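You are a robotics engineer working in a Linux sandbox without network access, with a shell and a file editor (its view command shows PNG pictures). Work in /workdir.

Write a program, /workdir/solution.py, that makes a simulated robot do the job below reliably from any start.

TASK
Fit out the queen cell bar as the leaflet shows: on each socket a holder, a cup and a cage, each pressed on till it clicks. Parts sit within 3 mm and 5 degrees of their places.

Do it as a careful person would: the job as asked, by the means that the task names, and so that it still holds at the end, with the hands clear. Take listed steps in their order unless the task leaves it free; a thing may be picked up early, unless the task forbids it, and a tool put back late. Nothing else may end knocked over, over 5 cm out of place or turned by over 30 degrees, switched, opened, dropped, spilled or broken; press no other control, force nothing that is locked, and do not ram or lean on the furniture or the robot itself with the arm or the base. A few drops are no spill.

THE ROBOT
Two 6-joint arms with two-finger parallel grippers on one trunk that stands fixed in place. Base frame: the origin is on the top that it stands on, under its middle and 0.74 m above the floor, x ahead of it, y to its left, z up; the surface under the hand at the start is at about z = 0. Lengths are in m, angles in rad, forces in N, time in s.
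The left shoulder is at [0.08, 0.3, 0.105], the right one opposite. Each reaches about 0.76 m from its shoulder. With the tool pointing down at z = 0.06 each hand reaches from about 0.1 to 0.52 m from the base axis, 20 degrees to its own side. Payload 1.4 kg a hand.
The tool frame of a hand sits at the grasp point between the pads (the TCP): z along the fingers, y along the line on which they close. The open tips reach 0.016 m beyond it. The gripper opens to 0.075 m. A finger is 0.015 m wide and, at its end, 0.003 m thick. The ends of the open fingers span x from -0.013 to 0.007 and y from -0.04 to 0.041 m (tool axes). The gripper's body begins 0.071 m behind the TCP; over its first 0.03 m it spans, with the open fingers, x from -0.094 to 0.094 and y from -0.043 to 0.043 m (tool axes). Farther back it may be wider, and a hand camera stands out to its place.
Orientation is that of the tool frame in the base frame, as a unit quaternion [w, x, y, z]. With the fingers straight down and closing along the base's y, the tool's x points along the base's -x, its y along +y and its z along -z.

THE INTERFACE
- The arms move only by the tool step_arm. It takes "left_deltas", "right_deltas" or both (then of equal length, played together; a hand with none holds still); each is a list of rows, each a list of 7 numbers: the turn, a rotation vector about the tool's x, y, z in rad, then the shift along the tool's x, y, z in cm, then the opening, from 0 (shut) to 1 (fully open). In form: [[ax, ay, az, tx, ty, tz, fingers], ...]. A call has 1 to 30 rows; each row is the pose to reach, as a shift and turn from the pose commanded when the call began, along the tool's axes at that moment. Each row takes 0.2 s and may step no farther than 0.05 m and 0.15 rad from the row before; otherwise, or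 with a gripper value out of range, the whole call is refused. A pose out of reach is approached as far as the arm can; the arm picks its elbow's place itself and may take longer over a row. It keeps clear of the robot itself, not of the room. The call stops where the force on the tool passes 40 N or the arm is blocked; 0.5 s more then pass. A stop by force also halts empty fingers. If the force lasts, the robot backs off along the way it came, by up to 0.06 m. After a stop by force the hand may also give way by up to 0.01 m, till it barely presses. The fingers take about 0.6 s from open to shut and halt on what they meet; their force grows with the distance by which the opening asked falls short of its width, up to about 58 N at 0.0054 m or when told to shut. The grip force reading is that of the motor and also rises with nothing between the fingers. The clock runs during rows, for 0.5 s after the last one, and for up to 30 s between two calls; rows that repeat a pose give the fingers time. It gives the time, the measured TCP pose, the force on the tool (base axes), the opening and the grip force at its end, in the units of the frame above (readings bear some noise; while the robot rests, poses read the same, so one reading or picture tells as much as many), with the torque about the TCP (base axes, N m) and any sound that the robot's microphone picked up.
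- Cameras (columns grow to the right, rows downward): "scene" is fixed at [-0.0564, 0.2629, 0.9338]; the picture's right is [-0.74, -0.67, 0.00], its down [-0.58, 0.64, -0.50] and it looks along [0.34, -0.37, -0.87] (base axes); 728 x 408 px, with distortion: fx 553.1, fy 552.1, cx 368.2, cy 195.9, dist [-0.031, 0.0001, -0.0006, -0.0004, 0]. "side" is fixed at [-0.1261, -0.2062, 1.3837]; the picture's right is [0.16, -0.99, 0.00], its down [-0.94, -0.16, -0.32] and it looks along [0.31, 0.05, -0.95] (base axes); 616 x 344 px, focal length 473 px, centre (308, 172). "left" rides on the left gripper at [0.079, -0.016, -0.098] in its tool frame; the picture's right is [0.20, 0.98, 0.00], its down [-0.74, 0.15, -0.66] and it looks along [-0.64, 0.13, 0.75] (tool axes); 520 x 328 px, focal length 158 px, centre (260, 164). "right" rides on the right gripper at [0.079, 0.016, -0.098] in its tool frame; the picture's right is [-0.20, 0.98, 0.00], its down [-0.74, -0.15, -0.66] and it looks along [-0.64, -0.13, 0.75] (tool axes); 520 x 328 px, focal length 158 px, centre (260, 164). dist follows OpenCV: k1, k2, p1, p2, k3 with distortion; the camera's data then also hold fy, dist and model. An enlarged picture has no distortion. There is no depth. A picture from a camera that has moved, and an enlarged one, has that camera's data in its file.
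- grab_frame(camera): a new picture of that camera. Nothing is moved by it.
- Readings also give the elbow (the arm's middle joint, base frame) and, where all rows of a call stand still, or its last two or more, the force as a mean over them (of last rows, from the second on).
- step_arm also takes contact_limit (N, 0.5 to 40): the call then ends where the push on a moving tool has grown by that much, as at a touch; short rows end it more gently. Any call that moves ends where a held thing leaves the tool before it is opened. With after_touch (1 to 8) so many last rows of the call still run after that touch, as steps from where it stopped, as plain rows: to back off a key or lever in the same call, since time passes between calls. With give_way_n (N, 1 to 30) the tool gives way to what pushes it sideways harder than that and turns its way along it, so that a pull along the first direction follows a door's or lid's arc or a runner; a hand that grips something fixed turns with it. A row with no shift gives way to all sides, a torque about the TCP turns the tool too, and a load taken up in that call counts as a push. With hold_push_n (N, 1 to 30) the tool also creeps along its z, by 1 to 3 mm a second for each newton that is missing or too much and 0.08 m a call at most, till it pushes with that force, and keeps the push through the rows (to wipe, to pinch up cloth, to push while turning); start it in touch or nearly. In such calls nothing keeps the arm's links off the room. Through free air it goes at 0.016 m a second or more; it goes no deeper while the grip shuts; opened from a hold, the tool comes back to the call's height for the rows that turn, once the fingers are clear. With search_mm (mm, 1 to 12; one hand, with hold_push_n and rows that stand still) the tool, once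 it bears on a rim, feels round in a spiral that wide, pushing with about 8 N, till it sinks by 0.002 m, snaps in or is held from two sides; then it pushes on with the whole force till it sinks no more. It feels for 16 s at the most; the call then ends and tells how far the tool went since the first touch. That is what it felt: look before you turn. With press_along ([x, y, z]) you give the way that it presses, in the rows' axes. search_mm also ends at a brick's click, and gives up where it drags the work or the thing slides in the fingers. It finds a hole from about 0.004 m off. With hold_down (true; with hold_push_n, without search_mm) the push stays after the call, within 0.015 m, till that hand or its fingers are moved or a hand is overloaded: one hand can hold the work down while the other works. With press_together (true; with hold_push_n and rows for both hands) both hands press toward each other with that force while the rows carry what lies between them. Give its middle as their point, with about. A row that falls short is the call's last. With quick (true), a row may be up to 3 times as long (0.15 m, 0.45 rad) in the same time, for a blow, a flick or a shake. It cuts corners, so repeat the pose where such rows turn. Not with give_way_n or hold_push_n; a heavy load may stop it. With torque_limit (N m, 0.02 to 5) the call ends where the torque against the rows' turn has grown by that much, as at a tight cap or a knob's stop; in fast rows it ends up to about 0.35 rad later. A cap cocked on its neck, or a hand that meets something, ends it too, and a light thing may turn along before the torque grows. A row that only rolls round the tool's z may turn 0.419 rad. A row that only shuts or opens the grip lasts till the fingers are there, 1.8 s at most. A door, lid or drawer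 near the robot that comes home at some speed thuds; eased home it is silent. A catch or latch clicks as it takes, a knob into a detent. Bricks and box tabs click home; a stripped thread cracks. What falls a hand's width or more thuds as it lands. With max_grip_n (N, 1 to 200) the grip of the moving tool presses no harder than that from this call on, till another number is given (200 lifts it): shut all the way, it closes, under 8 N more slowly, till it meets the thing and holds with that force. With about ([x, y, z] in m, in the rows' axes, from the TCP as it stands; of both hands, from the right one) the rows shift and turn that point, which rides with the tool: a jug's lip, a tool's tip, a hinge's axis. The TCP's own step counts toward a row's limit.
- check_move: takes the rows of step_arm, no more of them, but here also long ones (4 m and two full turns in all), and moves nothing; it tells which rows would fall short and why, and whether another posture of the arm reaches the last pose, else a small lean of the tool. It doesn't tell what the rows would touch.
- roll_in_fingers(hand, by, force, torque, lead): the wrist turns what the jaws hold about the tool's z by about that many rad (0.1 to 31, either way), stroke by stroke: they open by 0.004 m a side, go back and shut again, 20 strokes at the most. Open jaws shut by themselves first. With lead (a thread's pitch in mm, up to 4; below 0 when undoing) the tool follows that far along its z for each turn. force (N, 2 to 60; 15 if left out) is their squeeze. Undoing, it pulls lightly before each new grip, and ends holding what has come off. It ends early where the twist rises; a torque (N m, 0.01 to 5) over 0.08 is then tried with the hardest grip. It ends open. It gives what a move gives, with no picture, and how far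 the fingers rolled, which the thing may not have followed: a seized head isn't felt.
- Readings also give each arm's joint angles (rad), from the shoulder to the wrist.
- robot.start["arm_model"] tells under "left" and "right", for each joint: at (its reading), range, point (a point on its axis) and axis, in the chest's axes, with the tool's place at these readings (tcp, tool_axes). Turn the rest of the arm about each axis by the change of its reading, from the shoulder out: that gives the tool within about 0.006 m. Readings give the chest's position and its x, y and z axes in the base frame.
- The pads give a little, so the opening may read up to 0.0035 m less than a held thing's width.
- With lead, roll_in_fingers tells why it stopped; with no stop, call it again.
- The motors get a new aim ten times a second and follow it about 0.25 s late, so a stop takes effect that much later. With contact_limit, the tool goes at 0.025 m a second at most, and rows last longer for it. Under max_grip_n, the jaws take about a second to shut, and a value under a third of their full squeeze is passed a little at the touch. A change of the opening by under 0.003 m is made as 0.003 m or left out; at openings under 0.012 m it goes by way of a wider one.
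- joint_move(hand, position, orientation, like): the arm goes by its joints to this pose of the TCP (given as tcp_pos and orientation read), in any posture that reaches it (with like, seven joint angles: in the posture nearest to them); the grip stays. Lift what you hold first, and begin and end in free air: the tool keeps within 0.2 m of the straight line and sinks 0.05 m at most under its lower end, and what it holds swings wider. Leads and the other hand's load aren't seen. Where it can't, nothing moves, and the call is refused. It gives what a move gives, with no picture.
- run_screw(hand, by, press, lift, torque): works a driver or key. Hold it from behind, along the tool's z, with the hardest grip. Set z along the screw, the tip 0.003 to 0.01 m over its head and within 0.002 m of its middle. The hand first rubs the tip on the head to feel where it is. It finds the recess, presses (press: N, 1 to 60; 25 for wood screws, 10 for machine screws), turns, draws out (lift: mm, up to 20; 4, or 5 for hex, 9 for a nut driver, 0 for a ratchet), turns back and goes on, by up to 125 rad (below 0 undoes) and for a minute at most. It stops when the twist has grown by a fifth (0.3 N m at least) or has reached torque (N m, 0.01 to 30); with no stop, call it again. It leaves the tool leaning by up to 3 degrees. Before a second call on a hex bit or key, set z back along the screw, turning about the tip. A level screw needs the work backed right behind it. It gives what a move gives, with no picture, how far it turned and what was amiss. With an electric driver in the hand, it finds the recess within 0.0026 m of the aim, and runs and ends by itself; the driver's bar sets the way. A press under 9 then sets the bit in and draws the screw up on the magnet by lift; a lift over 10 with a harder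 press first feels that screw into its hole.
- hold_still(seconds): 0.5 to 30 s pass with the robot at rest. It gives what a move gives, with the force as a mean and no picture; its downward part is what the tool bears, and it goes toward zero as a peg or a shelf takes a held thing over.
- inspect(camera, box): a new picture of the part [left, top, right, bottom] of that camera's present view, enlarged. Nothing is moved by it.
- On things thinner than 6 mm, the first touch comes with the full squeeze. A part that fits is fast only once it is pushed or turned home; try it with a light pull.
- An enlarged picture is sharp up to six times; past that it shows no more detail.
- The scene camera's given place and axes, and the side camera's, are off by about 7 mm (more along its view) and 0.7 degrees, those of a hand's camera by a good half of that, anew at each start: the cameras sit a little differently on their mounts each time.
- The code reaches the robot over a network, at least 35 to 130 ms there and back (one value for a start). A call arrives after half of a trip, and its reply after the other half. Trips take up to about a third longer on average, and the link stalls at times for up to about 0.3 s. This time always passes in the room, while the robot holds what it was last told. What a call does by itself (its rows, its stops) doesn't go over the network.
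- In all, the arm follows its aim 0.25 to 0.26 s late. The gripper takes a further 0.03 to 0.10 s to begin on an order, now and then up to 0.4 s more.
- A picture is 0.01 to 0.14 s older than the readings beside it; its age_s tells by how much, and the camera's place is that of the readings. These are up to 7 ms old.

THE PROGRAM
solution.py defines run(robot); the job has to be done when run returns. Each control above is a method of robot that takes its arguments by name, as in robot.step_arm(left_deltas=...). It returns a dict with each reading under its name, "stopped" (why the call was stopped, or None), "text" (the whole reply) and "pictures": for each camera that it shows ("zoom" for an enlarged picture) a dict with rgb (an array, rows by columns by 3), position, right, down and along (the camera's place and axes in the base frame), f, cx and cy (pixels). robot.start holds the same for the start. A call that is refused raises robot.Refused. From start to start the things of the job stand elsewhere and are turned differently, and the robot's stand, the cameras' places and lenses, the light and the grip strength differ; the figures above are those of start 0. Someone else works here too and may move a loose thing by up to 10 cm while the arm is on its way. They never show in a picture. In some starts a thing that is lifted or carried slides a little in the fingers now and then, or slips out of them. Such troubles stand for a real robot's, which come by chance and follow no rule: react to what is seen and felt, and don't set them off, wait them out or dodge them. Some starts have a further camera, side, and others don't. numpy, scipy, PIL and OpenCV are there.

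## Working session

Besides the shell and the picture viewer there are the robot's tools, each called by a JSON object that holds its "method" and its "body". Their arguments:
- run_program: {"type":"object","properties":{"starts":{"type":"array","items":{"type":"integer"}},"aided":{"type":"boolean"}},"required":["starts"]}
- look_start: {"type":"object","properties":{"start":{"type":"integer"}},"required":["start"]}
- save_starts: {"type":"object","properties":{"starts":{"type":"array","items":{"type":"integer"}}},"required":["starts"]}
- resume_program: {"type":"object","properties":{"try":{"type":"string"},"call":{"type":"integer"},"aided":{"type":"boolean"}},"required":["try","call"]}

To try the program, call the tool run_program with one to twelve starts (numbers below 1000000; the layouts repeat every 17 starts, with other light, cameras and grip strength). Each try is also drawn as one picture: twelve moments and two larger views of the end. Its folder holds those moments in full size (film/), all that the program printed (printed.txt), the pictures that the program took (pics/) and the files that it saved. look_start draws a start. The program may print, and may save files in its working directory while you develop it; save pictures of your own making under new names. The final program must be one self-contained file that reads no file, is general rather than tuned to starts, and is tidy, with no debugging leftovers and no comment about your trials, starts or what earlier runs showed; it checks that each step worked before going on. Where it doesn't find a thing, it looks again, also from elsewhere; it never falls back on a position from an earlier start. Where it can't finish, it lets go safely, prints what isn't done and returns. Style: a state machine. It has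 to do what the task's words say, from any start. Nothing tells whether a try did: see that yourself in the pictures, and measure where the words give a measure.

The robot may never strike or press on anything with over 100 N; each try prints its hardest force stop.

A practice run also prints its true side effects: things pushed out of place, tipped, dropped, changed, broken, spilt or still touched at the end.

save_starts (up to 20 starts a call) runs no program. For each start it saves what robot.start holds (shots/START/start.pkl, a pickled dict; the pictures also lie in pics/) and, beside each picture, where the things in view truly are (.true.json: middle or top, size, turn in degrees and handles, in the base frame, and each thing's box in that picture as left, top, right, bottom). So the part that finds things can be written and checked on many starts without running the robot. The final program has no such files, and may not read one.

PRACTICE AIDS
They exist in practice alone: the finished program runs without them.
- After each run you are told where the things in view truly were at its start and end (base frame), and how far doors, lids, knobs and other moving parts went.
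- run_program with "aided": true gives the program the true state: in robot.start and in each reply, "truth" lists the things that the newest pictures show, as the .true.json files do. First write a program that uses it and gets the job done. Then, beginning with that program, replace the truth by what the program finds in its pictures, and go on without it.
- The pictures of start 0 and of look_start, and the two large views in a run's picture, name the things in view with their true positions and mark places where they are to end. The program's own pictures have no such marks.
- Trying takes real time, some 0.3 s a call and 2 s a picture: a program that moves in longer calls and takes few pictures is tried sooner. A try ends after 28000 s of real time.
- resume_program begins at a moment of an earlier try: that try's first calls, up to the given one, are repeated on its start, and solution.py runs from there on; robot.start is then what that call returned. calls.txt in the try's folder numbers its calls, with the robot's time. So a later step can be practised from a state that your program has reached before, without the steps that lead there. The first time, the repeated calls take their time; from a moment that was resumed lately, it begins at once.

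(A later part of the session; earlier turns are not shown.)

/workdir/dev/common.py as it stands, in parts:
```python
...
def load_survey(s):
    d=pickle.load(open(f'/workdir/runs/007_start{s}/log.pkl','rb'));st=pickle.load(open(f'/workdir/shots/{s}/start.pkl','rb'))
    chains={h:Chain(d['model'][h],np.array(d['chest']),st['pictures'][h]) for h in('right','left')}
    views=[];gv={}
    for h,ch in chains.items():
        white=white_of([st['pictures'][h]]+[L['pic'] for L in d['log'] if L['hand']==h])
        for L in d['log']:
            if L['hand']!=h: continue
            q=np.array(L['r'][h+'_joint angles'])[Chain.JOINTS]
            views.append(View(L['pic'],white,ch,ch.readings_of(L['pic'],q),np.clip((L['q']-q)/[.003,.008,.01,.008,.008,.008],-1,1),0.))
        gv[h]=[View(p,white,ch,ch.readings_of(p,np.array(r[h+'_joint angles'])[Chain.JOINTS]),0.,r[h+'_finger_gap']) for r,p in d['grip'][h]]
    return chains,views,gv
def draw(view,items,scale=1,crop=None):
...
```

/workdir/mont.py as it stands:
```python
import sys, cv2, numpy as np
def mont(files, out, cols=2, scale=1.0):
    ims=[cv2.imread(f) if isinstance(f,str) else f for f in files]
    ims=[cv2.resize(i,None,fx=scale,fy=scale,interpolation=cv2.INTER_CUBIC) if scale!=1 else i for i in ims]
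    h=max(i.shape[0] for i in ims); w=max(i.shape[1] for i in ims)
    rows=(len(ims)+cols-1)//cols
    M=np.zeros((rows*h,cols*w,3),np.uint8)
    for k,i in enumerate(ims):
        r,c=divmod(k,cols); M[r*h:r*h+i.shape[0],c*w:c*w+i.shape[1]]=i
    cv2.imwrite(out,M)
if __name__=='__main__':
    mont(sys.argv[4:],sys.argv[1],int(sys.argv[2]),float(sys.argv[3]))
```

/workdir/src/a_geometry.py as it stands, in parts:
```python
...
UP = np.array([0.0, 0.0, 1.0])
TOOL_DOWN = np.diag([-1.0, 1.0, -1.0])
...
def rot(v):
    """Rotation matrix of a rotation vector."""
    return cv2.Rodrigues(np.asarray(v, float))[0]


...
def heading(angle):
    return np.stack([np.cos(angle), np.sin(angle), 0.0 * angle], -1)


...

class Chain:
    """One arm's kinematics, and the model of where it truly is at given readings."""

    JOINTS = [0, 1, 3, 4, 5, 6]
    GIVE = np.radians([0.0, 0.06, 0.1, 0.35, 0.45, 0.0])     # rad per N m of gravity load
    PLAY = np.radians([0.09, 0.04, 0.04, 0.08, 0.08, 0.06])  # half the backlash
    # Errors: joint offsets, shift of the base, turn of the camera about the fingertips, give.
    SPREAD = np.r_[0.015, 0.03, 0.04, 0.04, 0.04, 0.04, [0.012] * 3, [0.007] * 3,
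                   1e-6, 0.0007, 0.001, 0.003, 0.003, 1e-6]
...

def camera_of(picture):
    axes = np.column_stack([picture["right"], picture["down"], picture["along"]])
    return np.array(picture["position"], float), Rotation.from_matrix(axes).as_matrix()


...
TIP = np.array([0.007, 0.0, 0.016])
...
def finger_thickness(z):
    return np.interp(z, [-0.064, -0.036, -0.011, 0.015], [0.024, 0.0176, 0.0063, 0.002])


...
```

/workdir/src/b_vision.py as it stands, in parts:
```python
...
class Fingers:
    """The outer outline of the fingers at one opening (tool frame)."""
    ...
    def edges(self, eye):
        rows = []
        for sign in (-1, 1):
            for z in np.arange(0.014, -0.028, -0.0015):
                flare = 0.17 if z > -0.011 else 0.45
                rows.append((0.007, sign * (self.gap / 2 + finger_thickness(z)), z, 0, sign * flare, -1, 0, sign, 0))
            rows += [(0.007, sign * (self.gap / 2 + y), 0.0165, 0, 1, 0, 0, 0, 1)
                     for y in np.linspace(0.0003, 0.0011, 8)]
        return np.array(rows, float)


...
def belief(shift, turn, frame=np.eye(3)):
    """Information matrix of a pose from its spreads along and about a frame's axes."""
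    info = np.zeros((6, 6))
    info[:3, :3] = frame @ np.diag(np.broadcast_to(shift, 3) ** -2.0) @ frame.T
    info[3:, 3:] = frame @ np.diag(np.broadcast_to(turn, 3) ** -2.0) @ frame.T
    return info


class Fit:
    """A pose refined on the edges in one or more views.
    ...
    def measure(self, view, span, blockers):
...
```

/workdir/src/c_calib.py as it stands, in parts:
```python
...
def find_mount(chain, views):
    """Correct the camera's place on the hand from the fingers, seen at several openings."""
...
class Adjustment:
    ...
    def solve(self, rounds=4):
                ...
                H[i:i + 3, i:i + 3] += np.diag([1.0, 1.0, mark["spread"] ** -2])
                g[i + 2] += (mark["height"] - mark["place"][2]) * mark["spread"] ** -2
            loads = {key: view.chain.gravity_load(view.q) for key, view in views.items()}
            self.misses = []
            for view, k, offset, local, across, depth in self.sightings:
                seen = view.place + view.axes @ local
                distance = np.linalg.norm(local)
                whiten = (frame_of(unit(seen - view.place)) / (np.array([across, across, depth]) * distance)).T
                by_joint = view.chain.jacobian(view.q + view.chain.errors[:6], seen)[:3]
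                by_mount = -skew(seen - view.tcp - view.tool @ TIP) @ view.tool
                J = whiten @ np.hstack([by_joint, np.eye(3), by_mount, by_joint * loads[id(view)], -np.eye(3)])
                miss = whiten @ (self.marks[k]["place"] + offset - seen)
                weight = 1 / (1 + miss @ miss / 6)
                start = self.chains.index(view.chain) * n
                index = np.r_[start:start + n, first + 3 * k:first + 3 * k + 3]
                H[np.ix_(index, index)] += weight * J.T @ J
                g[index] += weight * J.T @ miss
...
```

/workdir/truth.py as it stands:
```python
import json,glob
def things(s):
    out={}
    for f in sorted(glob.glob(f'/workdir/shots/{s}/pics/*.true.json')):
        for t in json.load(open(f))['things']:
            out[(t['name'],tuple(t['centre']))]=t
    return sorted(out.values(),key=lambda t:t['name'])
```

View /workdir/v/a.png

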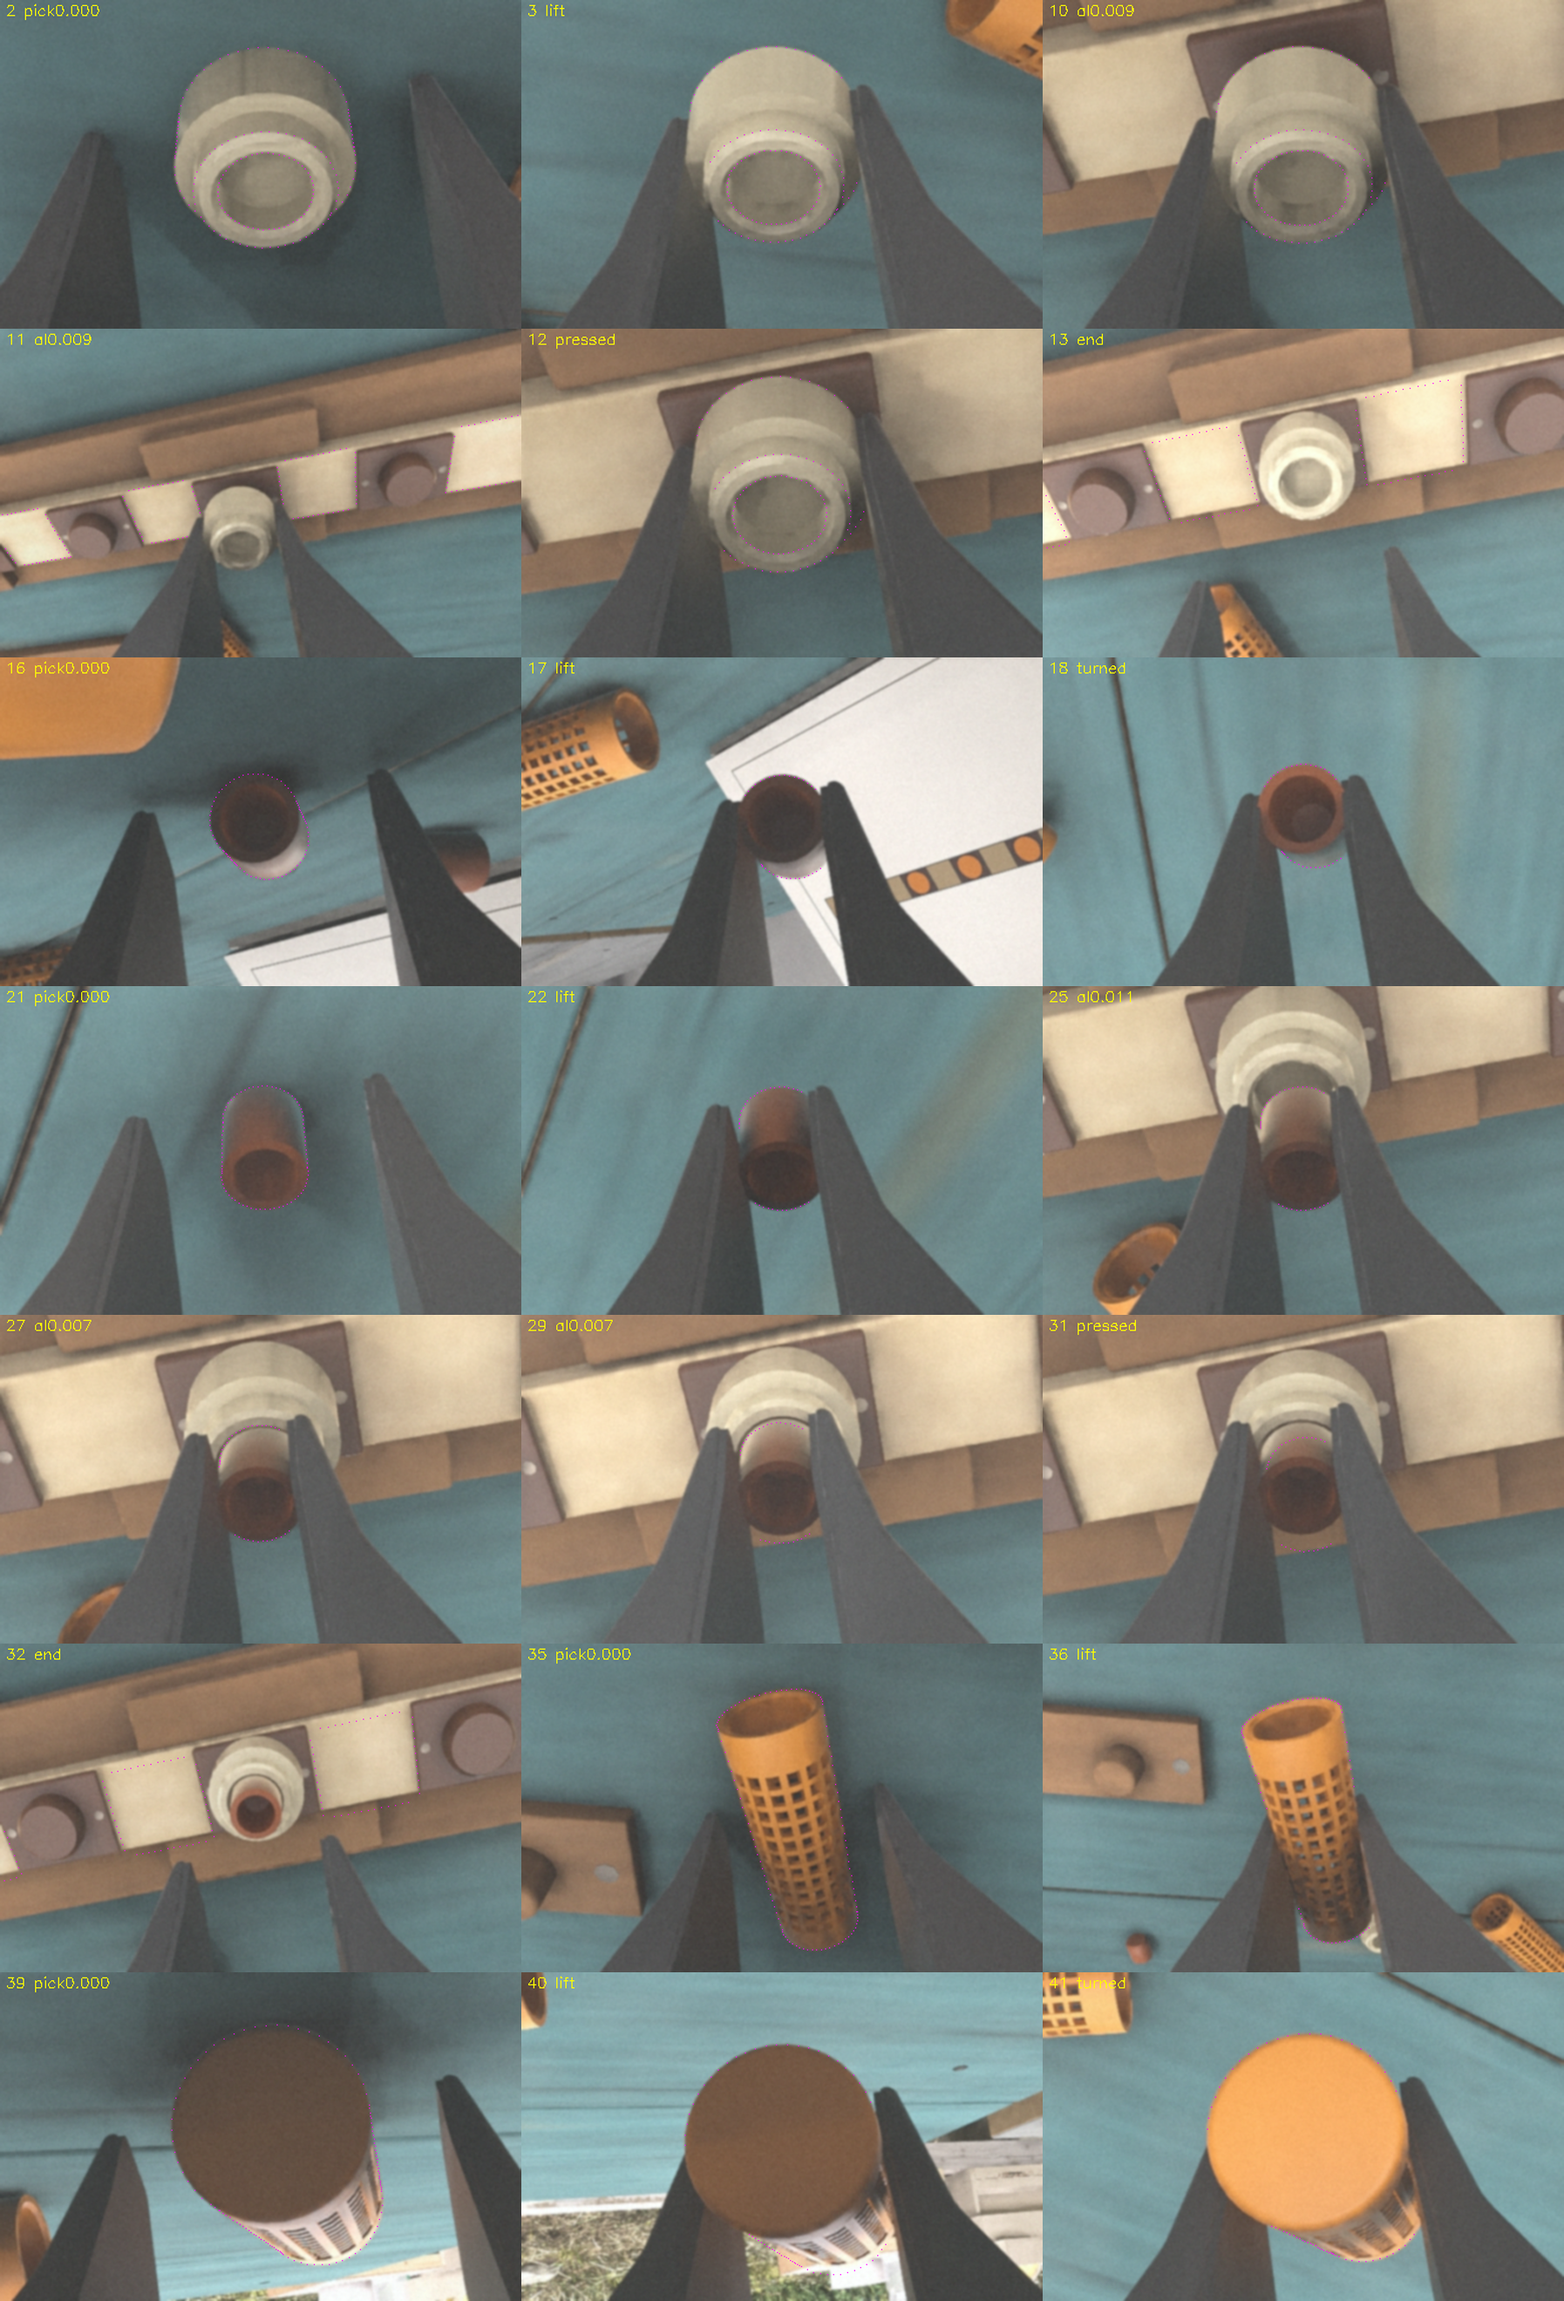

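```bash
cd /workdir/dev; cat > t2.py <<'EOF'
from common import *
M=[];ims=[]
for s in (0,1,3,4,7,11,14,15):
    chains,views,gv=load_survey(s)
    for h,ch in chains.items():
        sup=find_mount(ch,gv[h]);M.append(ch.mount_shift*1e3);print(s,h,'%.2f'%sup,M[-1],[v.gap for v in gv[h]],np.array([(Fit([v],Fingers(v.gap),v.tcp,v.tool,belief(0.005,1e-5)).centre-v.tcp)@v.tool*1e3 for v in gv[h]]).ravel())
        if s in(0,7) and h=='right': ims+=[draw(v,[(Fingers(v.gap),v.tcp,v.tool)],2) for v in gv[h]]
M=np.array(M);print(M.mean(0),M.std(0));mont([i[60:500] for i in ims],'../v/a.png',2,.9)
EOF
python3 t2.py
```

```text
0 right 0.46 [-6.06 -4.16  6.7 ] [0.075, 0.0243, 0.0] [-0.17 -0.11  0.21  3.51  0.7  -6.07 -0.09  0.01 -0.  ]
0 left 0.44 [-2.67  2.4   4.85] [0.075, 0.0244, 0.0] [-0.27  0.12  0.28  3.37 -0.62 -5.42  1.8  -0.37 -2.88]
1 right 0.44 [0.24 2.22 7.52] [0.075, 0.0244, 0.0] [-0.17 -0.03  0.12  3.95  0.95 -6.07  0.04 -0.01 -0.09]
1 left 0.47 [ 3.23 -6.36 -0.44] [0.075, 0.0246, 0.0] [ 0.03  0.14 -0.17  4.27 -1.29 -6.59 -0.38 -0.    0.58]
3 right 0.65 [-0.1   0.62  3.23] [0.0749, 0.0251, 0.0] [ 0.04 -0.06 -0.32  3.18  0.78 -4.94 -1.61 -0.38  2.49]
3 left 0.40 [-0.43 -0.37  4.46] [0.0749, 0.0243, 0.0] [-0.07  0.16 -0.07  3.94 -0.94 -6.16 -1.8   0.35  2.66]
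4 right 0.49 [-3.33 -2.46  7.05] [0.075, 0.0246, 0.0] [-0.21 -0.08  0.16  3.62  0.79 -5.53  0.66  0.14 -1.12]
4 left 0.65 [-5.22 -0.49  2.44] [0.075, 0.0252, 0.0] [-0.11  0.13  0.    3.4  -0.92 -5.73 -0.73  0.15  1.16]
7 right 0.43 [-4.05 -3.76  8.72] [0.0751, 0.0244, 0.0] [-0.37 -0.14  0.52  3.2   0.51 -5.17  0.53  0.08 -0.97]
7 left 0.51 [-1.93  3.25  2.03] [0.0751, 0.0244, 0.0] [-0.14  0.09  0.06  4.   -0.81 -6.57  0.97 -0.2  -1.57]
11 right 0.51 [ 1.2   1.76 -1.88] [0.075, 0.0248, 0.0] [-0.13 -0.17  0.02  3.63  0.9  -5.81 -0.15  0.04  0.12]
11 left 0.46 [-3.23  1.97  2.05] [0.075, 0.0248, 0.0] [-0.05  0.17 -0.02  3.43 -0.71 -5.82  0.25 -0.1  -0.54]
14 right 0.49 [-2.19 -1.73  5.86] [0.0751, 0.0248, 0.0] [-0.09 -0.2  -0.09  3.4   0.71 -5.56 -0.59 -0.08  0.83]
14 left 0.49 [ 2.41 -2.67  1.67] [0.0751, 0.0244, 0.0] [-0.01  0.13 -0.21  3.91 -0.98 -6.1   0.09 -0.07 -0.14]
15 right 0.65 [-1.89 -2.4   5.27] [0.075, 0.0252, 0.0] [-0.58 -0.28  1.89  3.21  0.73 -5.23 -0.36 -0.03  0.14]
15 left 0.76 [ 2.43  1.91 -3.92] [0.075, 0.0252, 0.0] [-0.19  0.25 -0.1   1.59 -0.33 -0.78 -1.25  0.16  1.54]
[-1.35 -0.64  3.47] [2.69 2.74 3.41]
```

View /workdir/v/a.png

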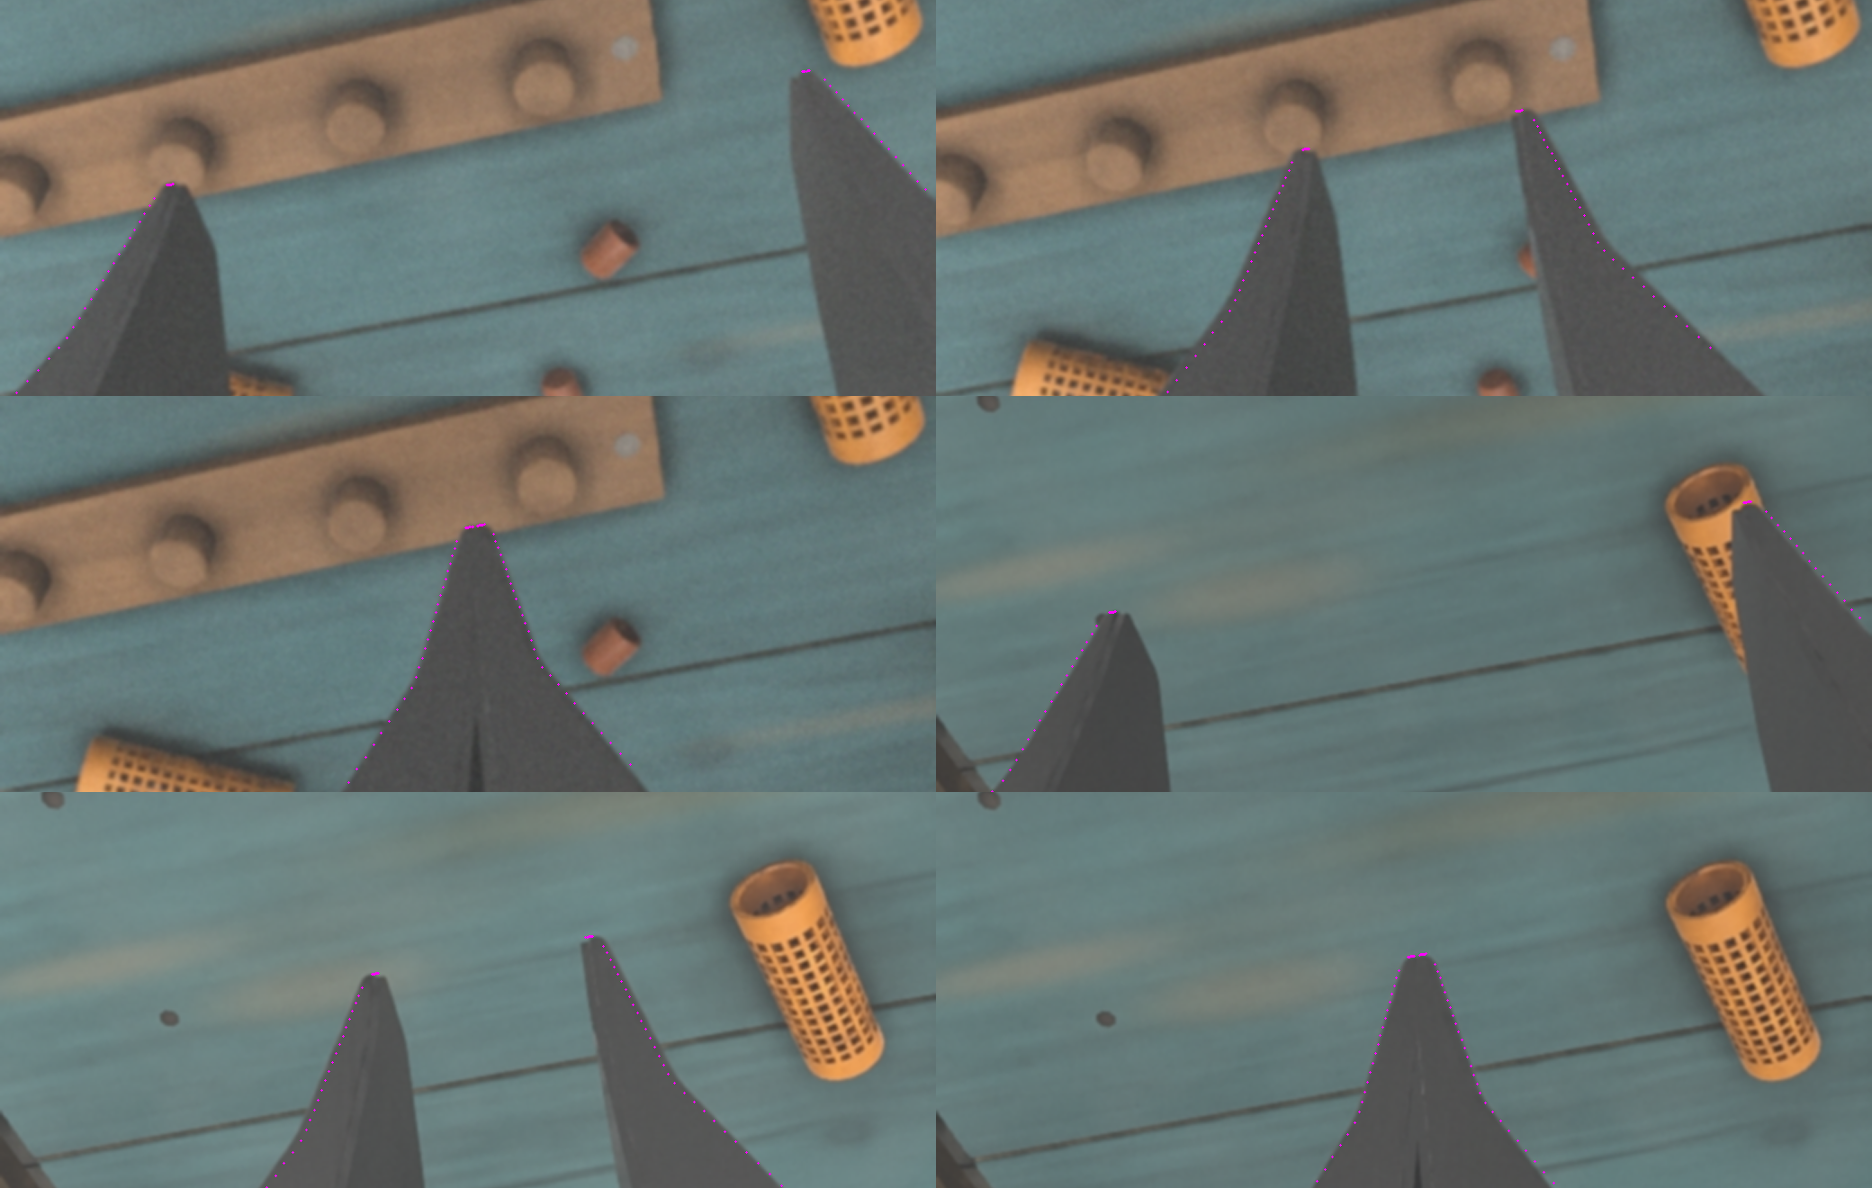

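```bash
cd /workdir/dev; cat > t3.py <<'EOF'
from common import *
import common
from scipy.optimize import minimize
D=[]
for s in (0,1,3,4,7,11,14,15):
    chains,views,gv=load_survey(s)
    for h,ch in chains.items(): D.append((ch,gv[h][:2]))
def setth(x): common.finger_thickness=lambda z: np.interp(z,[-.064,-.036,x[3]*1e-3,.015],[.025,x[2]*1e-3,x[1]*1e-3,x[0]*1e-3])
x0=np.array([2.85,7.15,18.4,-11]);setth(x0)
for ch,gv in D: find_mount(ch,gv)
def obj(x):
    setth(x);c=0
    for ch,gv in D:
        f=Fit(gv[:1],Fingers(gv[0].gap),gv[0].tcp,gv[0].tool,belief(.005,1e-5),reach=.001);d=gv[0].tool.T@(f.centre-gv[0].tcp)
        for v in gv:
            f.shape=Fingers(v.gap);f.centre,f.axes=v.tcp+v.tool@d,v.tool;t=f.measure(v,.0008,());c+=np.mean(np.minimum((t[1]/t[3])**2,2))
    return c/32
r=minimize(obj,x0,method='Nelder-Mead',options=dict(initial_simplex=np.vstack([x0,x0+np.diag([.2,.2,.4,1])]),maxfev=60));print(r.x,r.fun);setth(r.x)
M=[]
for ch,gv in D: ch.mount_shift=np.zeros(3);sup=find_mount(ch,gv);M.append(np.r_[ch.mount_shift*1e3,sup])
M=np.array(M);print(M.T,M.mean(0),M.std(0))
EOF
time python3 t3.py
```

```text
[ 3.26  7.55 18.17 -9.68] 0.3166255870971185
[[-3.86 -0.13  2.68  5.73  2.24  2.05 -0.91 -2.91 -1.49  0.4   3.74 -0.91  0.15  4.68  0.47  5.16]
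 [-3.69  1.9   2.87 -7.14  1.25 -1.   -1.96 -1.15 -3.23  2.72  2.42  1.42 -1.14 -3.33 -1.89  1.3 ]
 [ 3.92  1.82  4.72 -3.55  0.45  1.45  4.08 -0.66  5.67 -0.91 -5.04 -1.02  3.03 -0.53  2.97 -7.12]
 [ 0.99  0.99  0.97  0.98  0.98  0.93  0.96  0.97  0.81  0.97  0.97  0.92  0.76  0.82  0.8   0.88]] [ 1.07 -0.66  0.58  0.92] [2.75 2.74 3.5  0.08]
real	0m18.165s
user	0m18.049s
sys	0m0.584s
```

```bash
cd /workdir
cp src/a_geometry.py dev/old_geometry.py
python3 - <<'EOF'
s=open('src/a_geometry.py').read()
a=s.index('class Chain:');b=s.index('def camera_of')
new='''def spun(angle, axis):
    """Rotations by an array of angles about axis 0 (x), 1 (y) or 2 (z)."""
    angle = np.asarray(angle, float)
    R = np.zeros(angle.shape + (3, 3))
    i, j = (axis + 1) % 3, (axis + 2) % 3
    R[..., axis, axis] = 1
    R[..., i, i] = R[..., j, j] = np.cos(angle)
    R[..., j, i] = np.sin(angle)
    R[..., i, j] = -R[..., j, i]
    return R


def applied(R, v):
    return (R @ np.asarray(v)[..., None])[..., 0]


def tool_axes(bearing, tilt):
    """A downward tool whose camera lies toward bearing; a positive tilt lowers the camera."""
    return spun(np.asarray(bearing) - np.pi, 2) @ spun(-np.asarray(tilt), 1) @ TOOL_DOWN


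class Chain:
    """One arm's kinematics, and the model of where it truly is at given readings.

    The arm turns about the vertical, pitches at shoulder, elbow and wrist, then leans and rolls
    the tool. Its links are complex numbers (outward + i * upward) in the plane of the arm.
    Joint angles and poses may come as stacks.
    """

    JOINTS = [0, 1, 3, 4, 5, 6]
    GIVE = np.radians([0.0, 0.06, 0.1, 0.35, 0.45, 0.0])     # rad per N m of gravity load
    PLAY = np.radians([0.09, 0.04, 0.04, 0.08, 0.08, 0.06])  # half the backlash
    # Errors: joint offsets, shift of the base, turn of the camera about the fingertips, give.
    SPREAD = np.r_[0.015, 0.03, 0.04, 0.04, 0.04, 0.04, [0.012] * 3, [0.007] * 3,
                   1e-6, 0.0007, 0.001, 0.003, 0.003, 1e-6]

    def __init__(self, model, chest, picture):
        at, axes = np.array(model["at"])[self.JOINTS], np.array(model["axis"])[self.JOINTS]
        points, tcp = np.array(model["point"])[self.JOINTS] + chest, np.array(model["tcp"]) + chest
        self.low, self.high = np.array(model["range"])[self.JOINTS].T
        self.base = points[0] * [1, 1, 0]
        wrist = points[5] + axes[5] * (axes[5] @ (points[4] - points[5]))
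        corners = np.vstack([points[1:4], wrist]) - self.base
        corners = corners @ heading(at[0]) + 1j * corners[:, 2]
        self.shoulder, self.links = corners[0], np.diff(corners) * np.exp(1j * np.cumsum(at[1:4]))
        self.offset = np.zeros(3)
        tool = self.frames(at)[1]
        self.offset = tool.T @ (tcp - wrist)
        self.errors = np.zeros(len(self.SPREAD))
        place, camera = camera_of(picture)
        self.given_mount = (tool.T @ (place - tcp), tool.T @ camera)
        self.mount_shift = np.zeros(3)

    def frames(self, q):
        """TCP, tool axes, and the place and axis of each joint."""
        pitches = np.cumsum(q[..., 1:4], -1)
        corners = self.shoulder + np.cumsum(self.links * np.exp(-1j * pitches), -1)
        corners = np.concatenate([0 * corners[..., :1], 0 * corners[..., :1] + self.shoulder,
                                  corners, corners[..., 2:]], -1)
        places = self.base + heading(q[..., :1]) * corners.real[..., None] + UP * corners.imag[..., None]
        pitched = spun(q[..., 0], 2) @ spun(pitches[..., 2] - np.pi, 1)
        R = pitched @ spun(np.pi / 2 - q[..., 4], 0) @ spun(-q[..., 5], 2) @ TOOL_DOWN
        across = pitched[..., 1]
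        axes = np.stack([0 * across + UP, across, across, across, -pitched[..., 0], R[..., 2]], -2)
        return places[..., 5, :] + R @ self.offset, R, places, axes

    def solve(self, p, R):
        """Joint angles that give a pose; NaN where it is too far."""
        wrist = p - R @ self.offset - self.base
        turn = np.arctan2(wrist[..., 1], wrist[..., 0])
        M = spun(-turn, 2) @ R @ TOOL_DOWN
        pitch = np.arctan2(M[..., 0, 2], M[..., 2, 2]) + np.pi
        upper, fore, hand = self.links
        span = (np.hypot(wrist[..., 0], wrist[..., 1]) + 1j * wrist[..., 2]
                - self.shoulder - hand * np.exp(-1j * pitch))
        cosine = (np.abs(span) ** 2 - abs(upper) ** 2 - abs(fore) ** 2) / (2 * abs(upper * fore))
        elbow = np.arccos(np.where(np.abs(cosine) <= 1, cosine, np.nan)) + np.angle(fore / upper)
        shoulder = np.angle((upper + fore * np.exp(-1j * elbow)) * np.conj(span))
        return np.stack([turn, shoulder, elbow, pitch - shoulder - elbow,
                         np.pi / 2 + np.arcsin(np.clip(M[..., 1, 2], -1, 1)),
                         -np.arctan2(M[..., 1, 0], M[..., 1, 1])], -1)

    def slack(self, q):
        """How far the nearest joint is from its stop; -1 for a pose out of reach."""
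        return np.nan_to_num(np.minimum(q - self.low, self.high - q).min(-1), nan=-1.0)

    def jacobian(self, q, point):
        """Motion and turn of a point of the room, carried by the tool, for each joint."""
        _, _, places, axes = self.frames(q + self.bias(q))
        return np.vstack([np.cross(axes, point - self.errors[6:9] - places).T, axes.T])

    def gravity_load(self, q):
        _, R, P, axes = self.frames(q)
        masses = [(1, 1.4, (P[..., 1, :] + P[..., 2, :]) / 2), (2, 1.0, (P[..., 2, :] + P[..., 3, :]) / 2),
                  (3, 0.8, P[..., 4, :]), (5, 0.7, P[..., 5, :] + 0.075 * R[..., 2])]
        load = np.zeros(q.shape)
        for last, mass, centre in masses:
            arm = centre[..., None, :] - P
            load -= 9.8 * mass * (np.arange(6) <= last) * (axes[..., 0] * arm[..., 1] - axes[..., 1] * arm[..., 0])
        return load

    def bias(self, q, lag=0.0):
        """True joint angles less the readings; lag is the way each joint last moved."""
        return self.errors[:6] + (self.GIVE + self.errors[12:]) * self.gravity_load(q) - self.PLAY * lag

    def true_frames(self, q, lag=0.0):
        p, R, places, axes = self.frames(q + self.bias(q, lag))
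        return p + self.errors[6:9], R, places + self.errors[6:9], axes

    def pose(self, q, lag=0.0):
        return self.true_frames(q, lag)[:2]

    def readings_for(self, p, R):
        """The readings at which the tool truly has this pose."""
        true = self.solve(p - self.errors[6:9], R)
        return true - self.bias(true - self.errors[:6])

    def mount(self):
        """The camera's place and axes in the tool frame."""
        turn = rot(self.errors[9:12])
        return TIP + turn @ (self.given_mount[0] + self.mount_shift - TIP), turn @ self.given_mount[1]

    def readings_of(self, picture, near):
        """The joint readings behind a picture's camera data, which has more digits."""
        place, axes = camera_of(picture)
        R = axes @ self.given_mount[1].T
        q = self.solve(place - R @ self.given_mount[0], R)
        return q if np.abs(q - near).max() < 0.02 else near


'''
s=s[:a]+new+s[b:]
s=s.replace("np.interp(z, [-0.064, -0.036, -0.011, 0.015], [0.024, 0.0176, 0.0063, 0.002])","np.interp(z, [-0.064, -0.036, -0.0097, 0.015], [0.025, 0.0182, 0.00755, 0.00326])")
open('src/a_geometry.py','w').write(s)
s=open('src/b_vision.py').read()
s=s.replace("flare = 0.17 if z > -0.011 else 0.45","flare = 0.17 if z > -0.0097 else 0.4")
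s=s.replace("rows.append((0.007, sign * (self.gap / 2 + finger_thickness(z)), z, 0, sign * flare, -1, 0, sign, 0))","rows.append((0.0065, sign * (self.gap / 2 + finger_thickness(z)), z, 0, sign * flare, -1, 0, sign, 0))")
s=s.replace("rows += [(0.007, sign * (self.gap / 2 + y), 0.0165, 0, 1, 0, 0, 0, 1)\n                     for y in np.linspace(0.0003, 0.0011, 8)]","rows += [(0.0065, sign * (self.gap / 2 + y), 0.016, 0, 1, 0, 0, 0, 1)\n                     for y in np.linspace(0.0008, 0.002, 8)]")
open('src/b_vision.py','w').write(s)
s=open('src/c_calib.py').read()
s=s.replace('view.chain.jacobian(view.q + view.chain.errors[:6], seen)[:3]','view.chain.jacobian(view.q, seen)[:3]')
open('src/c_calib.py','w').write(s)
s=open('dev/common.py').read()
s=s.replace("for r,p in d['grip'][h]]","for r,p in d['grip'][h][:2]]")
open('dev/common.py','w').write(s)
EOF
cd dev; cat > t4.py <<'EOF'
from common import *
old={};exec(open('old_geometry.py').read(),old)
d=pickle.load(open('/workdir/runs/007_start0/log.pkl','rb'));st=pickle.load(open('/workdir/shots/0/start.pkl','rb'))
for h in('right','left'):
    a=Chain(d['model'][h],np.array(d['chest']),st['pictures'][h]);b=old['Chain'](d['model'][h],np.array(d['chest']),st['pictures'][h])
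    q=np.random.default_rng(0).uniform([-1,-.5,.5,-1,.5,-2],[1,1.3,2.2,1.5,2.6,2],(500,6));p,R,_,_=a.frames(q)
    print(a.shoulder,a.links,a.offset,max(np.abs(b.frames(x)[0]-y).max() for x,y in zip(q,p)),max(np.abs(b.frames(x)[1]-y).max() for x,y in zip(q,R)),np.percentile(np.abs(a.solve(p,R)-q).max(1),[50,90,100]),np.abs(a.gravity_load(q[0])-b.gravity_load(q[0])).max())
    e=[]
    for L in d['log']:
        if L['hand']==h:
            q=np.array(L['r'][h+'_joint angles'])[Chain.JOINTS];e.append(np.r_[(a.readings_of(L['pic'],q)-q)*1e3,(a.frames(q)[0]-L['r'][h+'_tcp_pos'])*1e3])
    print(np.abs(e).max(0))
t=time.time();a.readings_for(np.tile(p,(8,1)),np.tile(R,(8,1,1)));print(time.time()-t)
t=time.time();a.pose(q);print(time.time()-t)
EOF
python3 t4.py; python3 t1.py
```

```text
(0.02000099907295517+0.1052j) [ 0.  +0.26j -0.06+0.25j -0.  +0.07j] [0.04 0.   0.17] 0.0001281551544405346 0.0002466389246051359 [0.   0.   6.28] 0.284599399885999
[5.39 2.51 3.26 3.32 3.49 4.69 0.44 0.58 0.7 ]
(0.0199974918980182+0.1052j) [-0.  +0.26j -0.06+0.24j -0.  +0.07j] [ 0.04 -0.01  0.17] 1.2132725780301614 1.9998939546309216 [0.   0.   6.28] 0.28500462969966445
[  5.6    0.22   0.39   0.09   7.63   6.71   5.18 541.95   1.74]
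0.009795427322387695
0.0003628730773925781
0 right 0.78 [-4.02 -3.65  2.57] 0 left 0.61 [-0.    1.25 -2.12] t 0.4 3.4 51 rms [0.31 0.27 0.01] patches 2 
   h2(-7,-93) h5(15,2) h1(101,342) h2(91,37) h4(14,0) h1(234,394) c2(12,-3) c3(13,1) h1(19,275) h3(12,-2) h2(13,-6) c4(13,0) c3(14,-1) h1(108,48) h1(110,-49) h2(14,-12) h1(-74,-249) h1(-23,-126) h1(61,-208) h1(67,-166) c2(-166,-292) c2(-32,-265) h1(240,-322) c1(-60,-406) h1(253,-469)
1 right 0.82 [2.46 2.93 3.66] 1 left 0.36 [ 4.48 -7.36 -1.45] t 0.4 3.7 61 rms [0.1  0.17 0.01] patches 0 
   h2(-111,259) h3(14,5) h1(34,258) h6(12,7) h1(18,69) h4(16,4) h2(102,227) c4(13,5) c5(10,5) c2(15,0) c4(10,7) h2(-115,273) h1(27,78) h3(16,8) h2(18,10) h1(33,96) h1(18,-9) c1(23,-2) c1(11,5) c1(-171,-110) h1(-99,-226) h1(-83,-137) h1(-46,-222) h2(24,-347) c1(149,-323) h1(-13,-320) c1(217,-473) h1(133,-323) h1(-103,-264) h1(-42,-166) h1(-131,-183) h1(-75,-204) h1(24,-230)
3 right 0.90 [ 1.99  1.33 -0.49] 3 left 0.42 [ 0.91 -1.49  3.63] t 0.4 2.8 54 rms [0.07 0.08 0.01] patches 1 
   h3(21,5) h4(20,4) h5(19,4) c6(20,4) c2(19,3) c4(20,3) c2(23,2) h1(20,3) h2(21,3) c2(20,4) h1(-57,120) h1(177,427) h1(195,340) h1(25,-1) c1(19,8) h2(-106,-242) c1(13,-348) c1(10,-238) c1(12,-345) c1(-14,-201) h1(-167,-516) h1(-16,-443) c1(-15,-394) c1(38,-375) h1(80,-368) h1(39,-260) c1(151,-371) c1(-2,-220) h1(-124,-182) h1(-103,-190) h1(-19,-242)
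4 right 0.82 [-1.14 -1.89  2.99] 4 left 0.58 [-2.88 -1.65 -4.11] t 0.3 2.2 53 rms [0.01 0.02 0.  ] patches 0 
   h3(8,4) c4(9,2) c4(8,2) c5(9,1) h1(-18,337) h2(-50,483) h1(-66,350) h3(10,6) c2(5,3) h2(6,2) h3(8,0) h1(4,9) c1(4,5) h1(-143,-47) c1(-83,-119) h1(50,-245) h1(-103,-223) h1(7,-334) c1(3,-347) c1(-34,-139) c1(38,-313) h1(102,-448) h1(46,-440) h1(154,-392) h1(-26,-308) c1(143,-262) c1(174,-261) h1(107,-548) h1(-55,-212) c1(200,-370) h1(-43,-257) c1(74,-234) h1(26,-178) h1(55,-133)
7 right 0.74 [-1.68 -3.22  4.48] 7 left 0.40 [-0.79  2.41  1.7 ] t 0.4 1.7 35 rms [0.07 0.05 0.04] patches 4 
   h1(-1,186) c1(3,6) c1(3,7) h1(10,394) h1(-59,462) h2(208,208) h1(186,413) h1(224,388) h1(51,237) h1(55,43) h2(58,5) c1(28,2) c1(60,2) c1(66,3) h1(41,-23) h1(20,-99) h1(-49,18) h1(-30,108) c1(-56,21) h1(56,-130) h1(140,-84) c1(11,43) c1(-2,111) c1(73,64) c1(104,119) h1(409,-41) h1(192,-120) c1(34,153) c1(-11,132)
11 right 0.81 [ 3.54  2.5  -6.09] 11 left 0.58 [-0.73  1.03 -4.61] t 0.3 2.3 57 rms [0.14 0.2  0.01] patches 1 
   h2(-115,163) h1(9,-12) h1(89,35) h1(132,145) h1(10,84) h5(5,-13) c6(0,-14) c2(127,32) h3(7,-15) h2(-103,165) h5(2,-14) c2(2,-15) c5(-0,-15) h3(5,-11) h4(5,-11) c1(-168,-44) h1(-185,-330) h2(-84,-246) h1(1,-341) c1(137,-290) h1(4,-483) h1(-121,-474) h1(-51,-471) c1(311,-415) c1(227,-409) h1(-2,-407) h1(-82,-427)
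14 right 0.76 [ 0.01 -1.08  1.65] 14 left 0.39 [ 3.67 -3.48  0.79] t 0.2 1.9 53 rms [0.   0.   0.01] patches 2 
   h4(-106,223) h1(-186,-35) h2(14,109) c4(16,0) c2(15,0) c4(15,1) h1(16,5) h2(17,6) h2(15,4) h1(-68,71) h1(-185,-23) h1(15,-1) h1(-80,148) h1(3,7) h1(-5,19) h1(15,14) c1(39,20) c1(-11,31) h1(-148,-23) c1(-12,55) c1(118,34) h1(-52,-323) h1(-65,-206) h1(-16,-163) h1(38,-360) c1(-41,-293) c1(56,63) h1(17,-308) h1(74,-299) c1(-3,-177) c1(56,-144) h1(193,-359) h1(224,-304) h1(-91,-272) h1(56,-185) h1(40,-131) h1(-55,-170) h1(76,-261)
15 right 0.78 [ 0.44 -1.8   1.03] 15 left 0.47 [  5.94   1.03 -12.55] t 0.3 2.1 59 rms [0. 0. 0.] patches 6 
   h4(1,8) h1(-188,148) h1(-145,62) h1(-71,-48) h5(-1,6) c4(-2,6) c5(-1,4) c2(1,5) c1(-5,3) h1(-4,5) c1(-5,-1) h1(69,82) h1(46,-25) h1(13,-9) h1(-27,-16) h1(19,-13) c1(36,-14) c1(21,-10) h1(2,-382) h1(-39,-118) h1(35,-274) h1(11,-118) c1(-47,-236) c1(-132,-288) h1(-26,-408) h1(75,-244) c1(13,-316) h1(212,-367) c1(99,-304) h1(-18,-206) h1(74,-172) c1(-108,-143) h1(-94,-158) h1(-109,-65) h1(62,-308) h1(24,-196) c1(10,-204)
```

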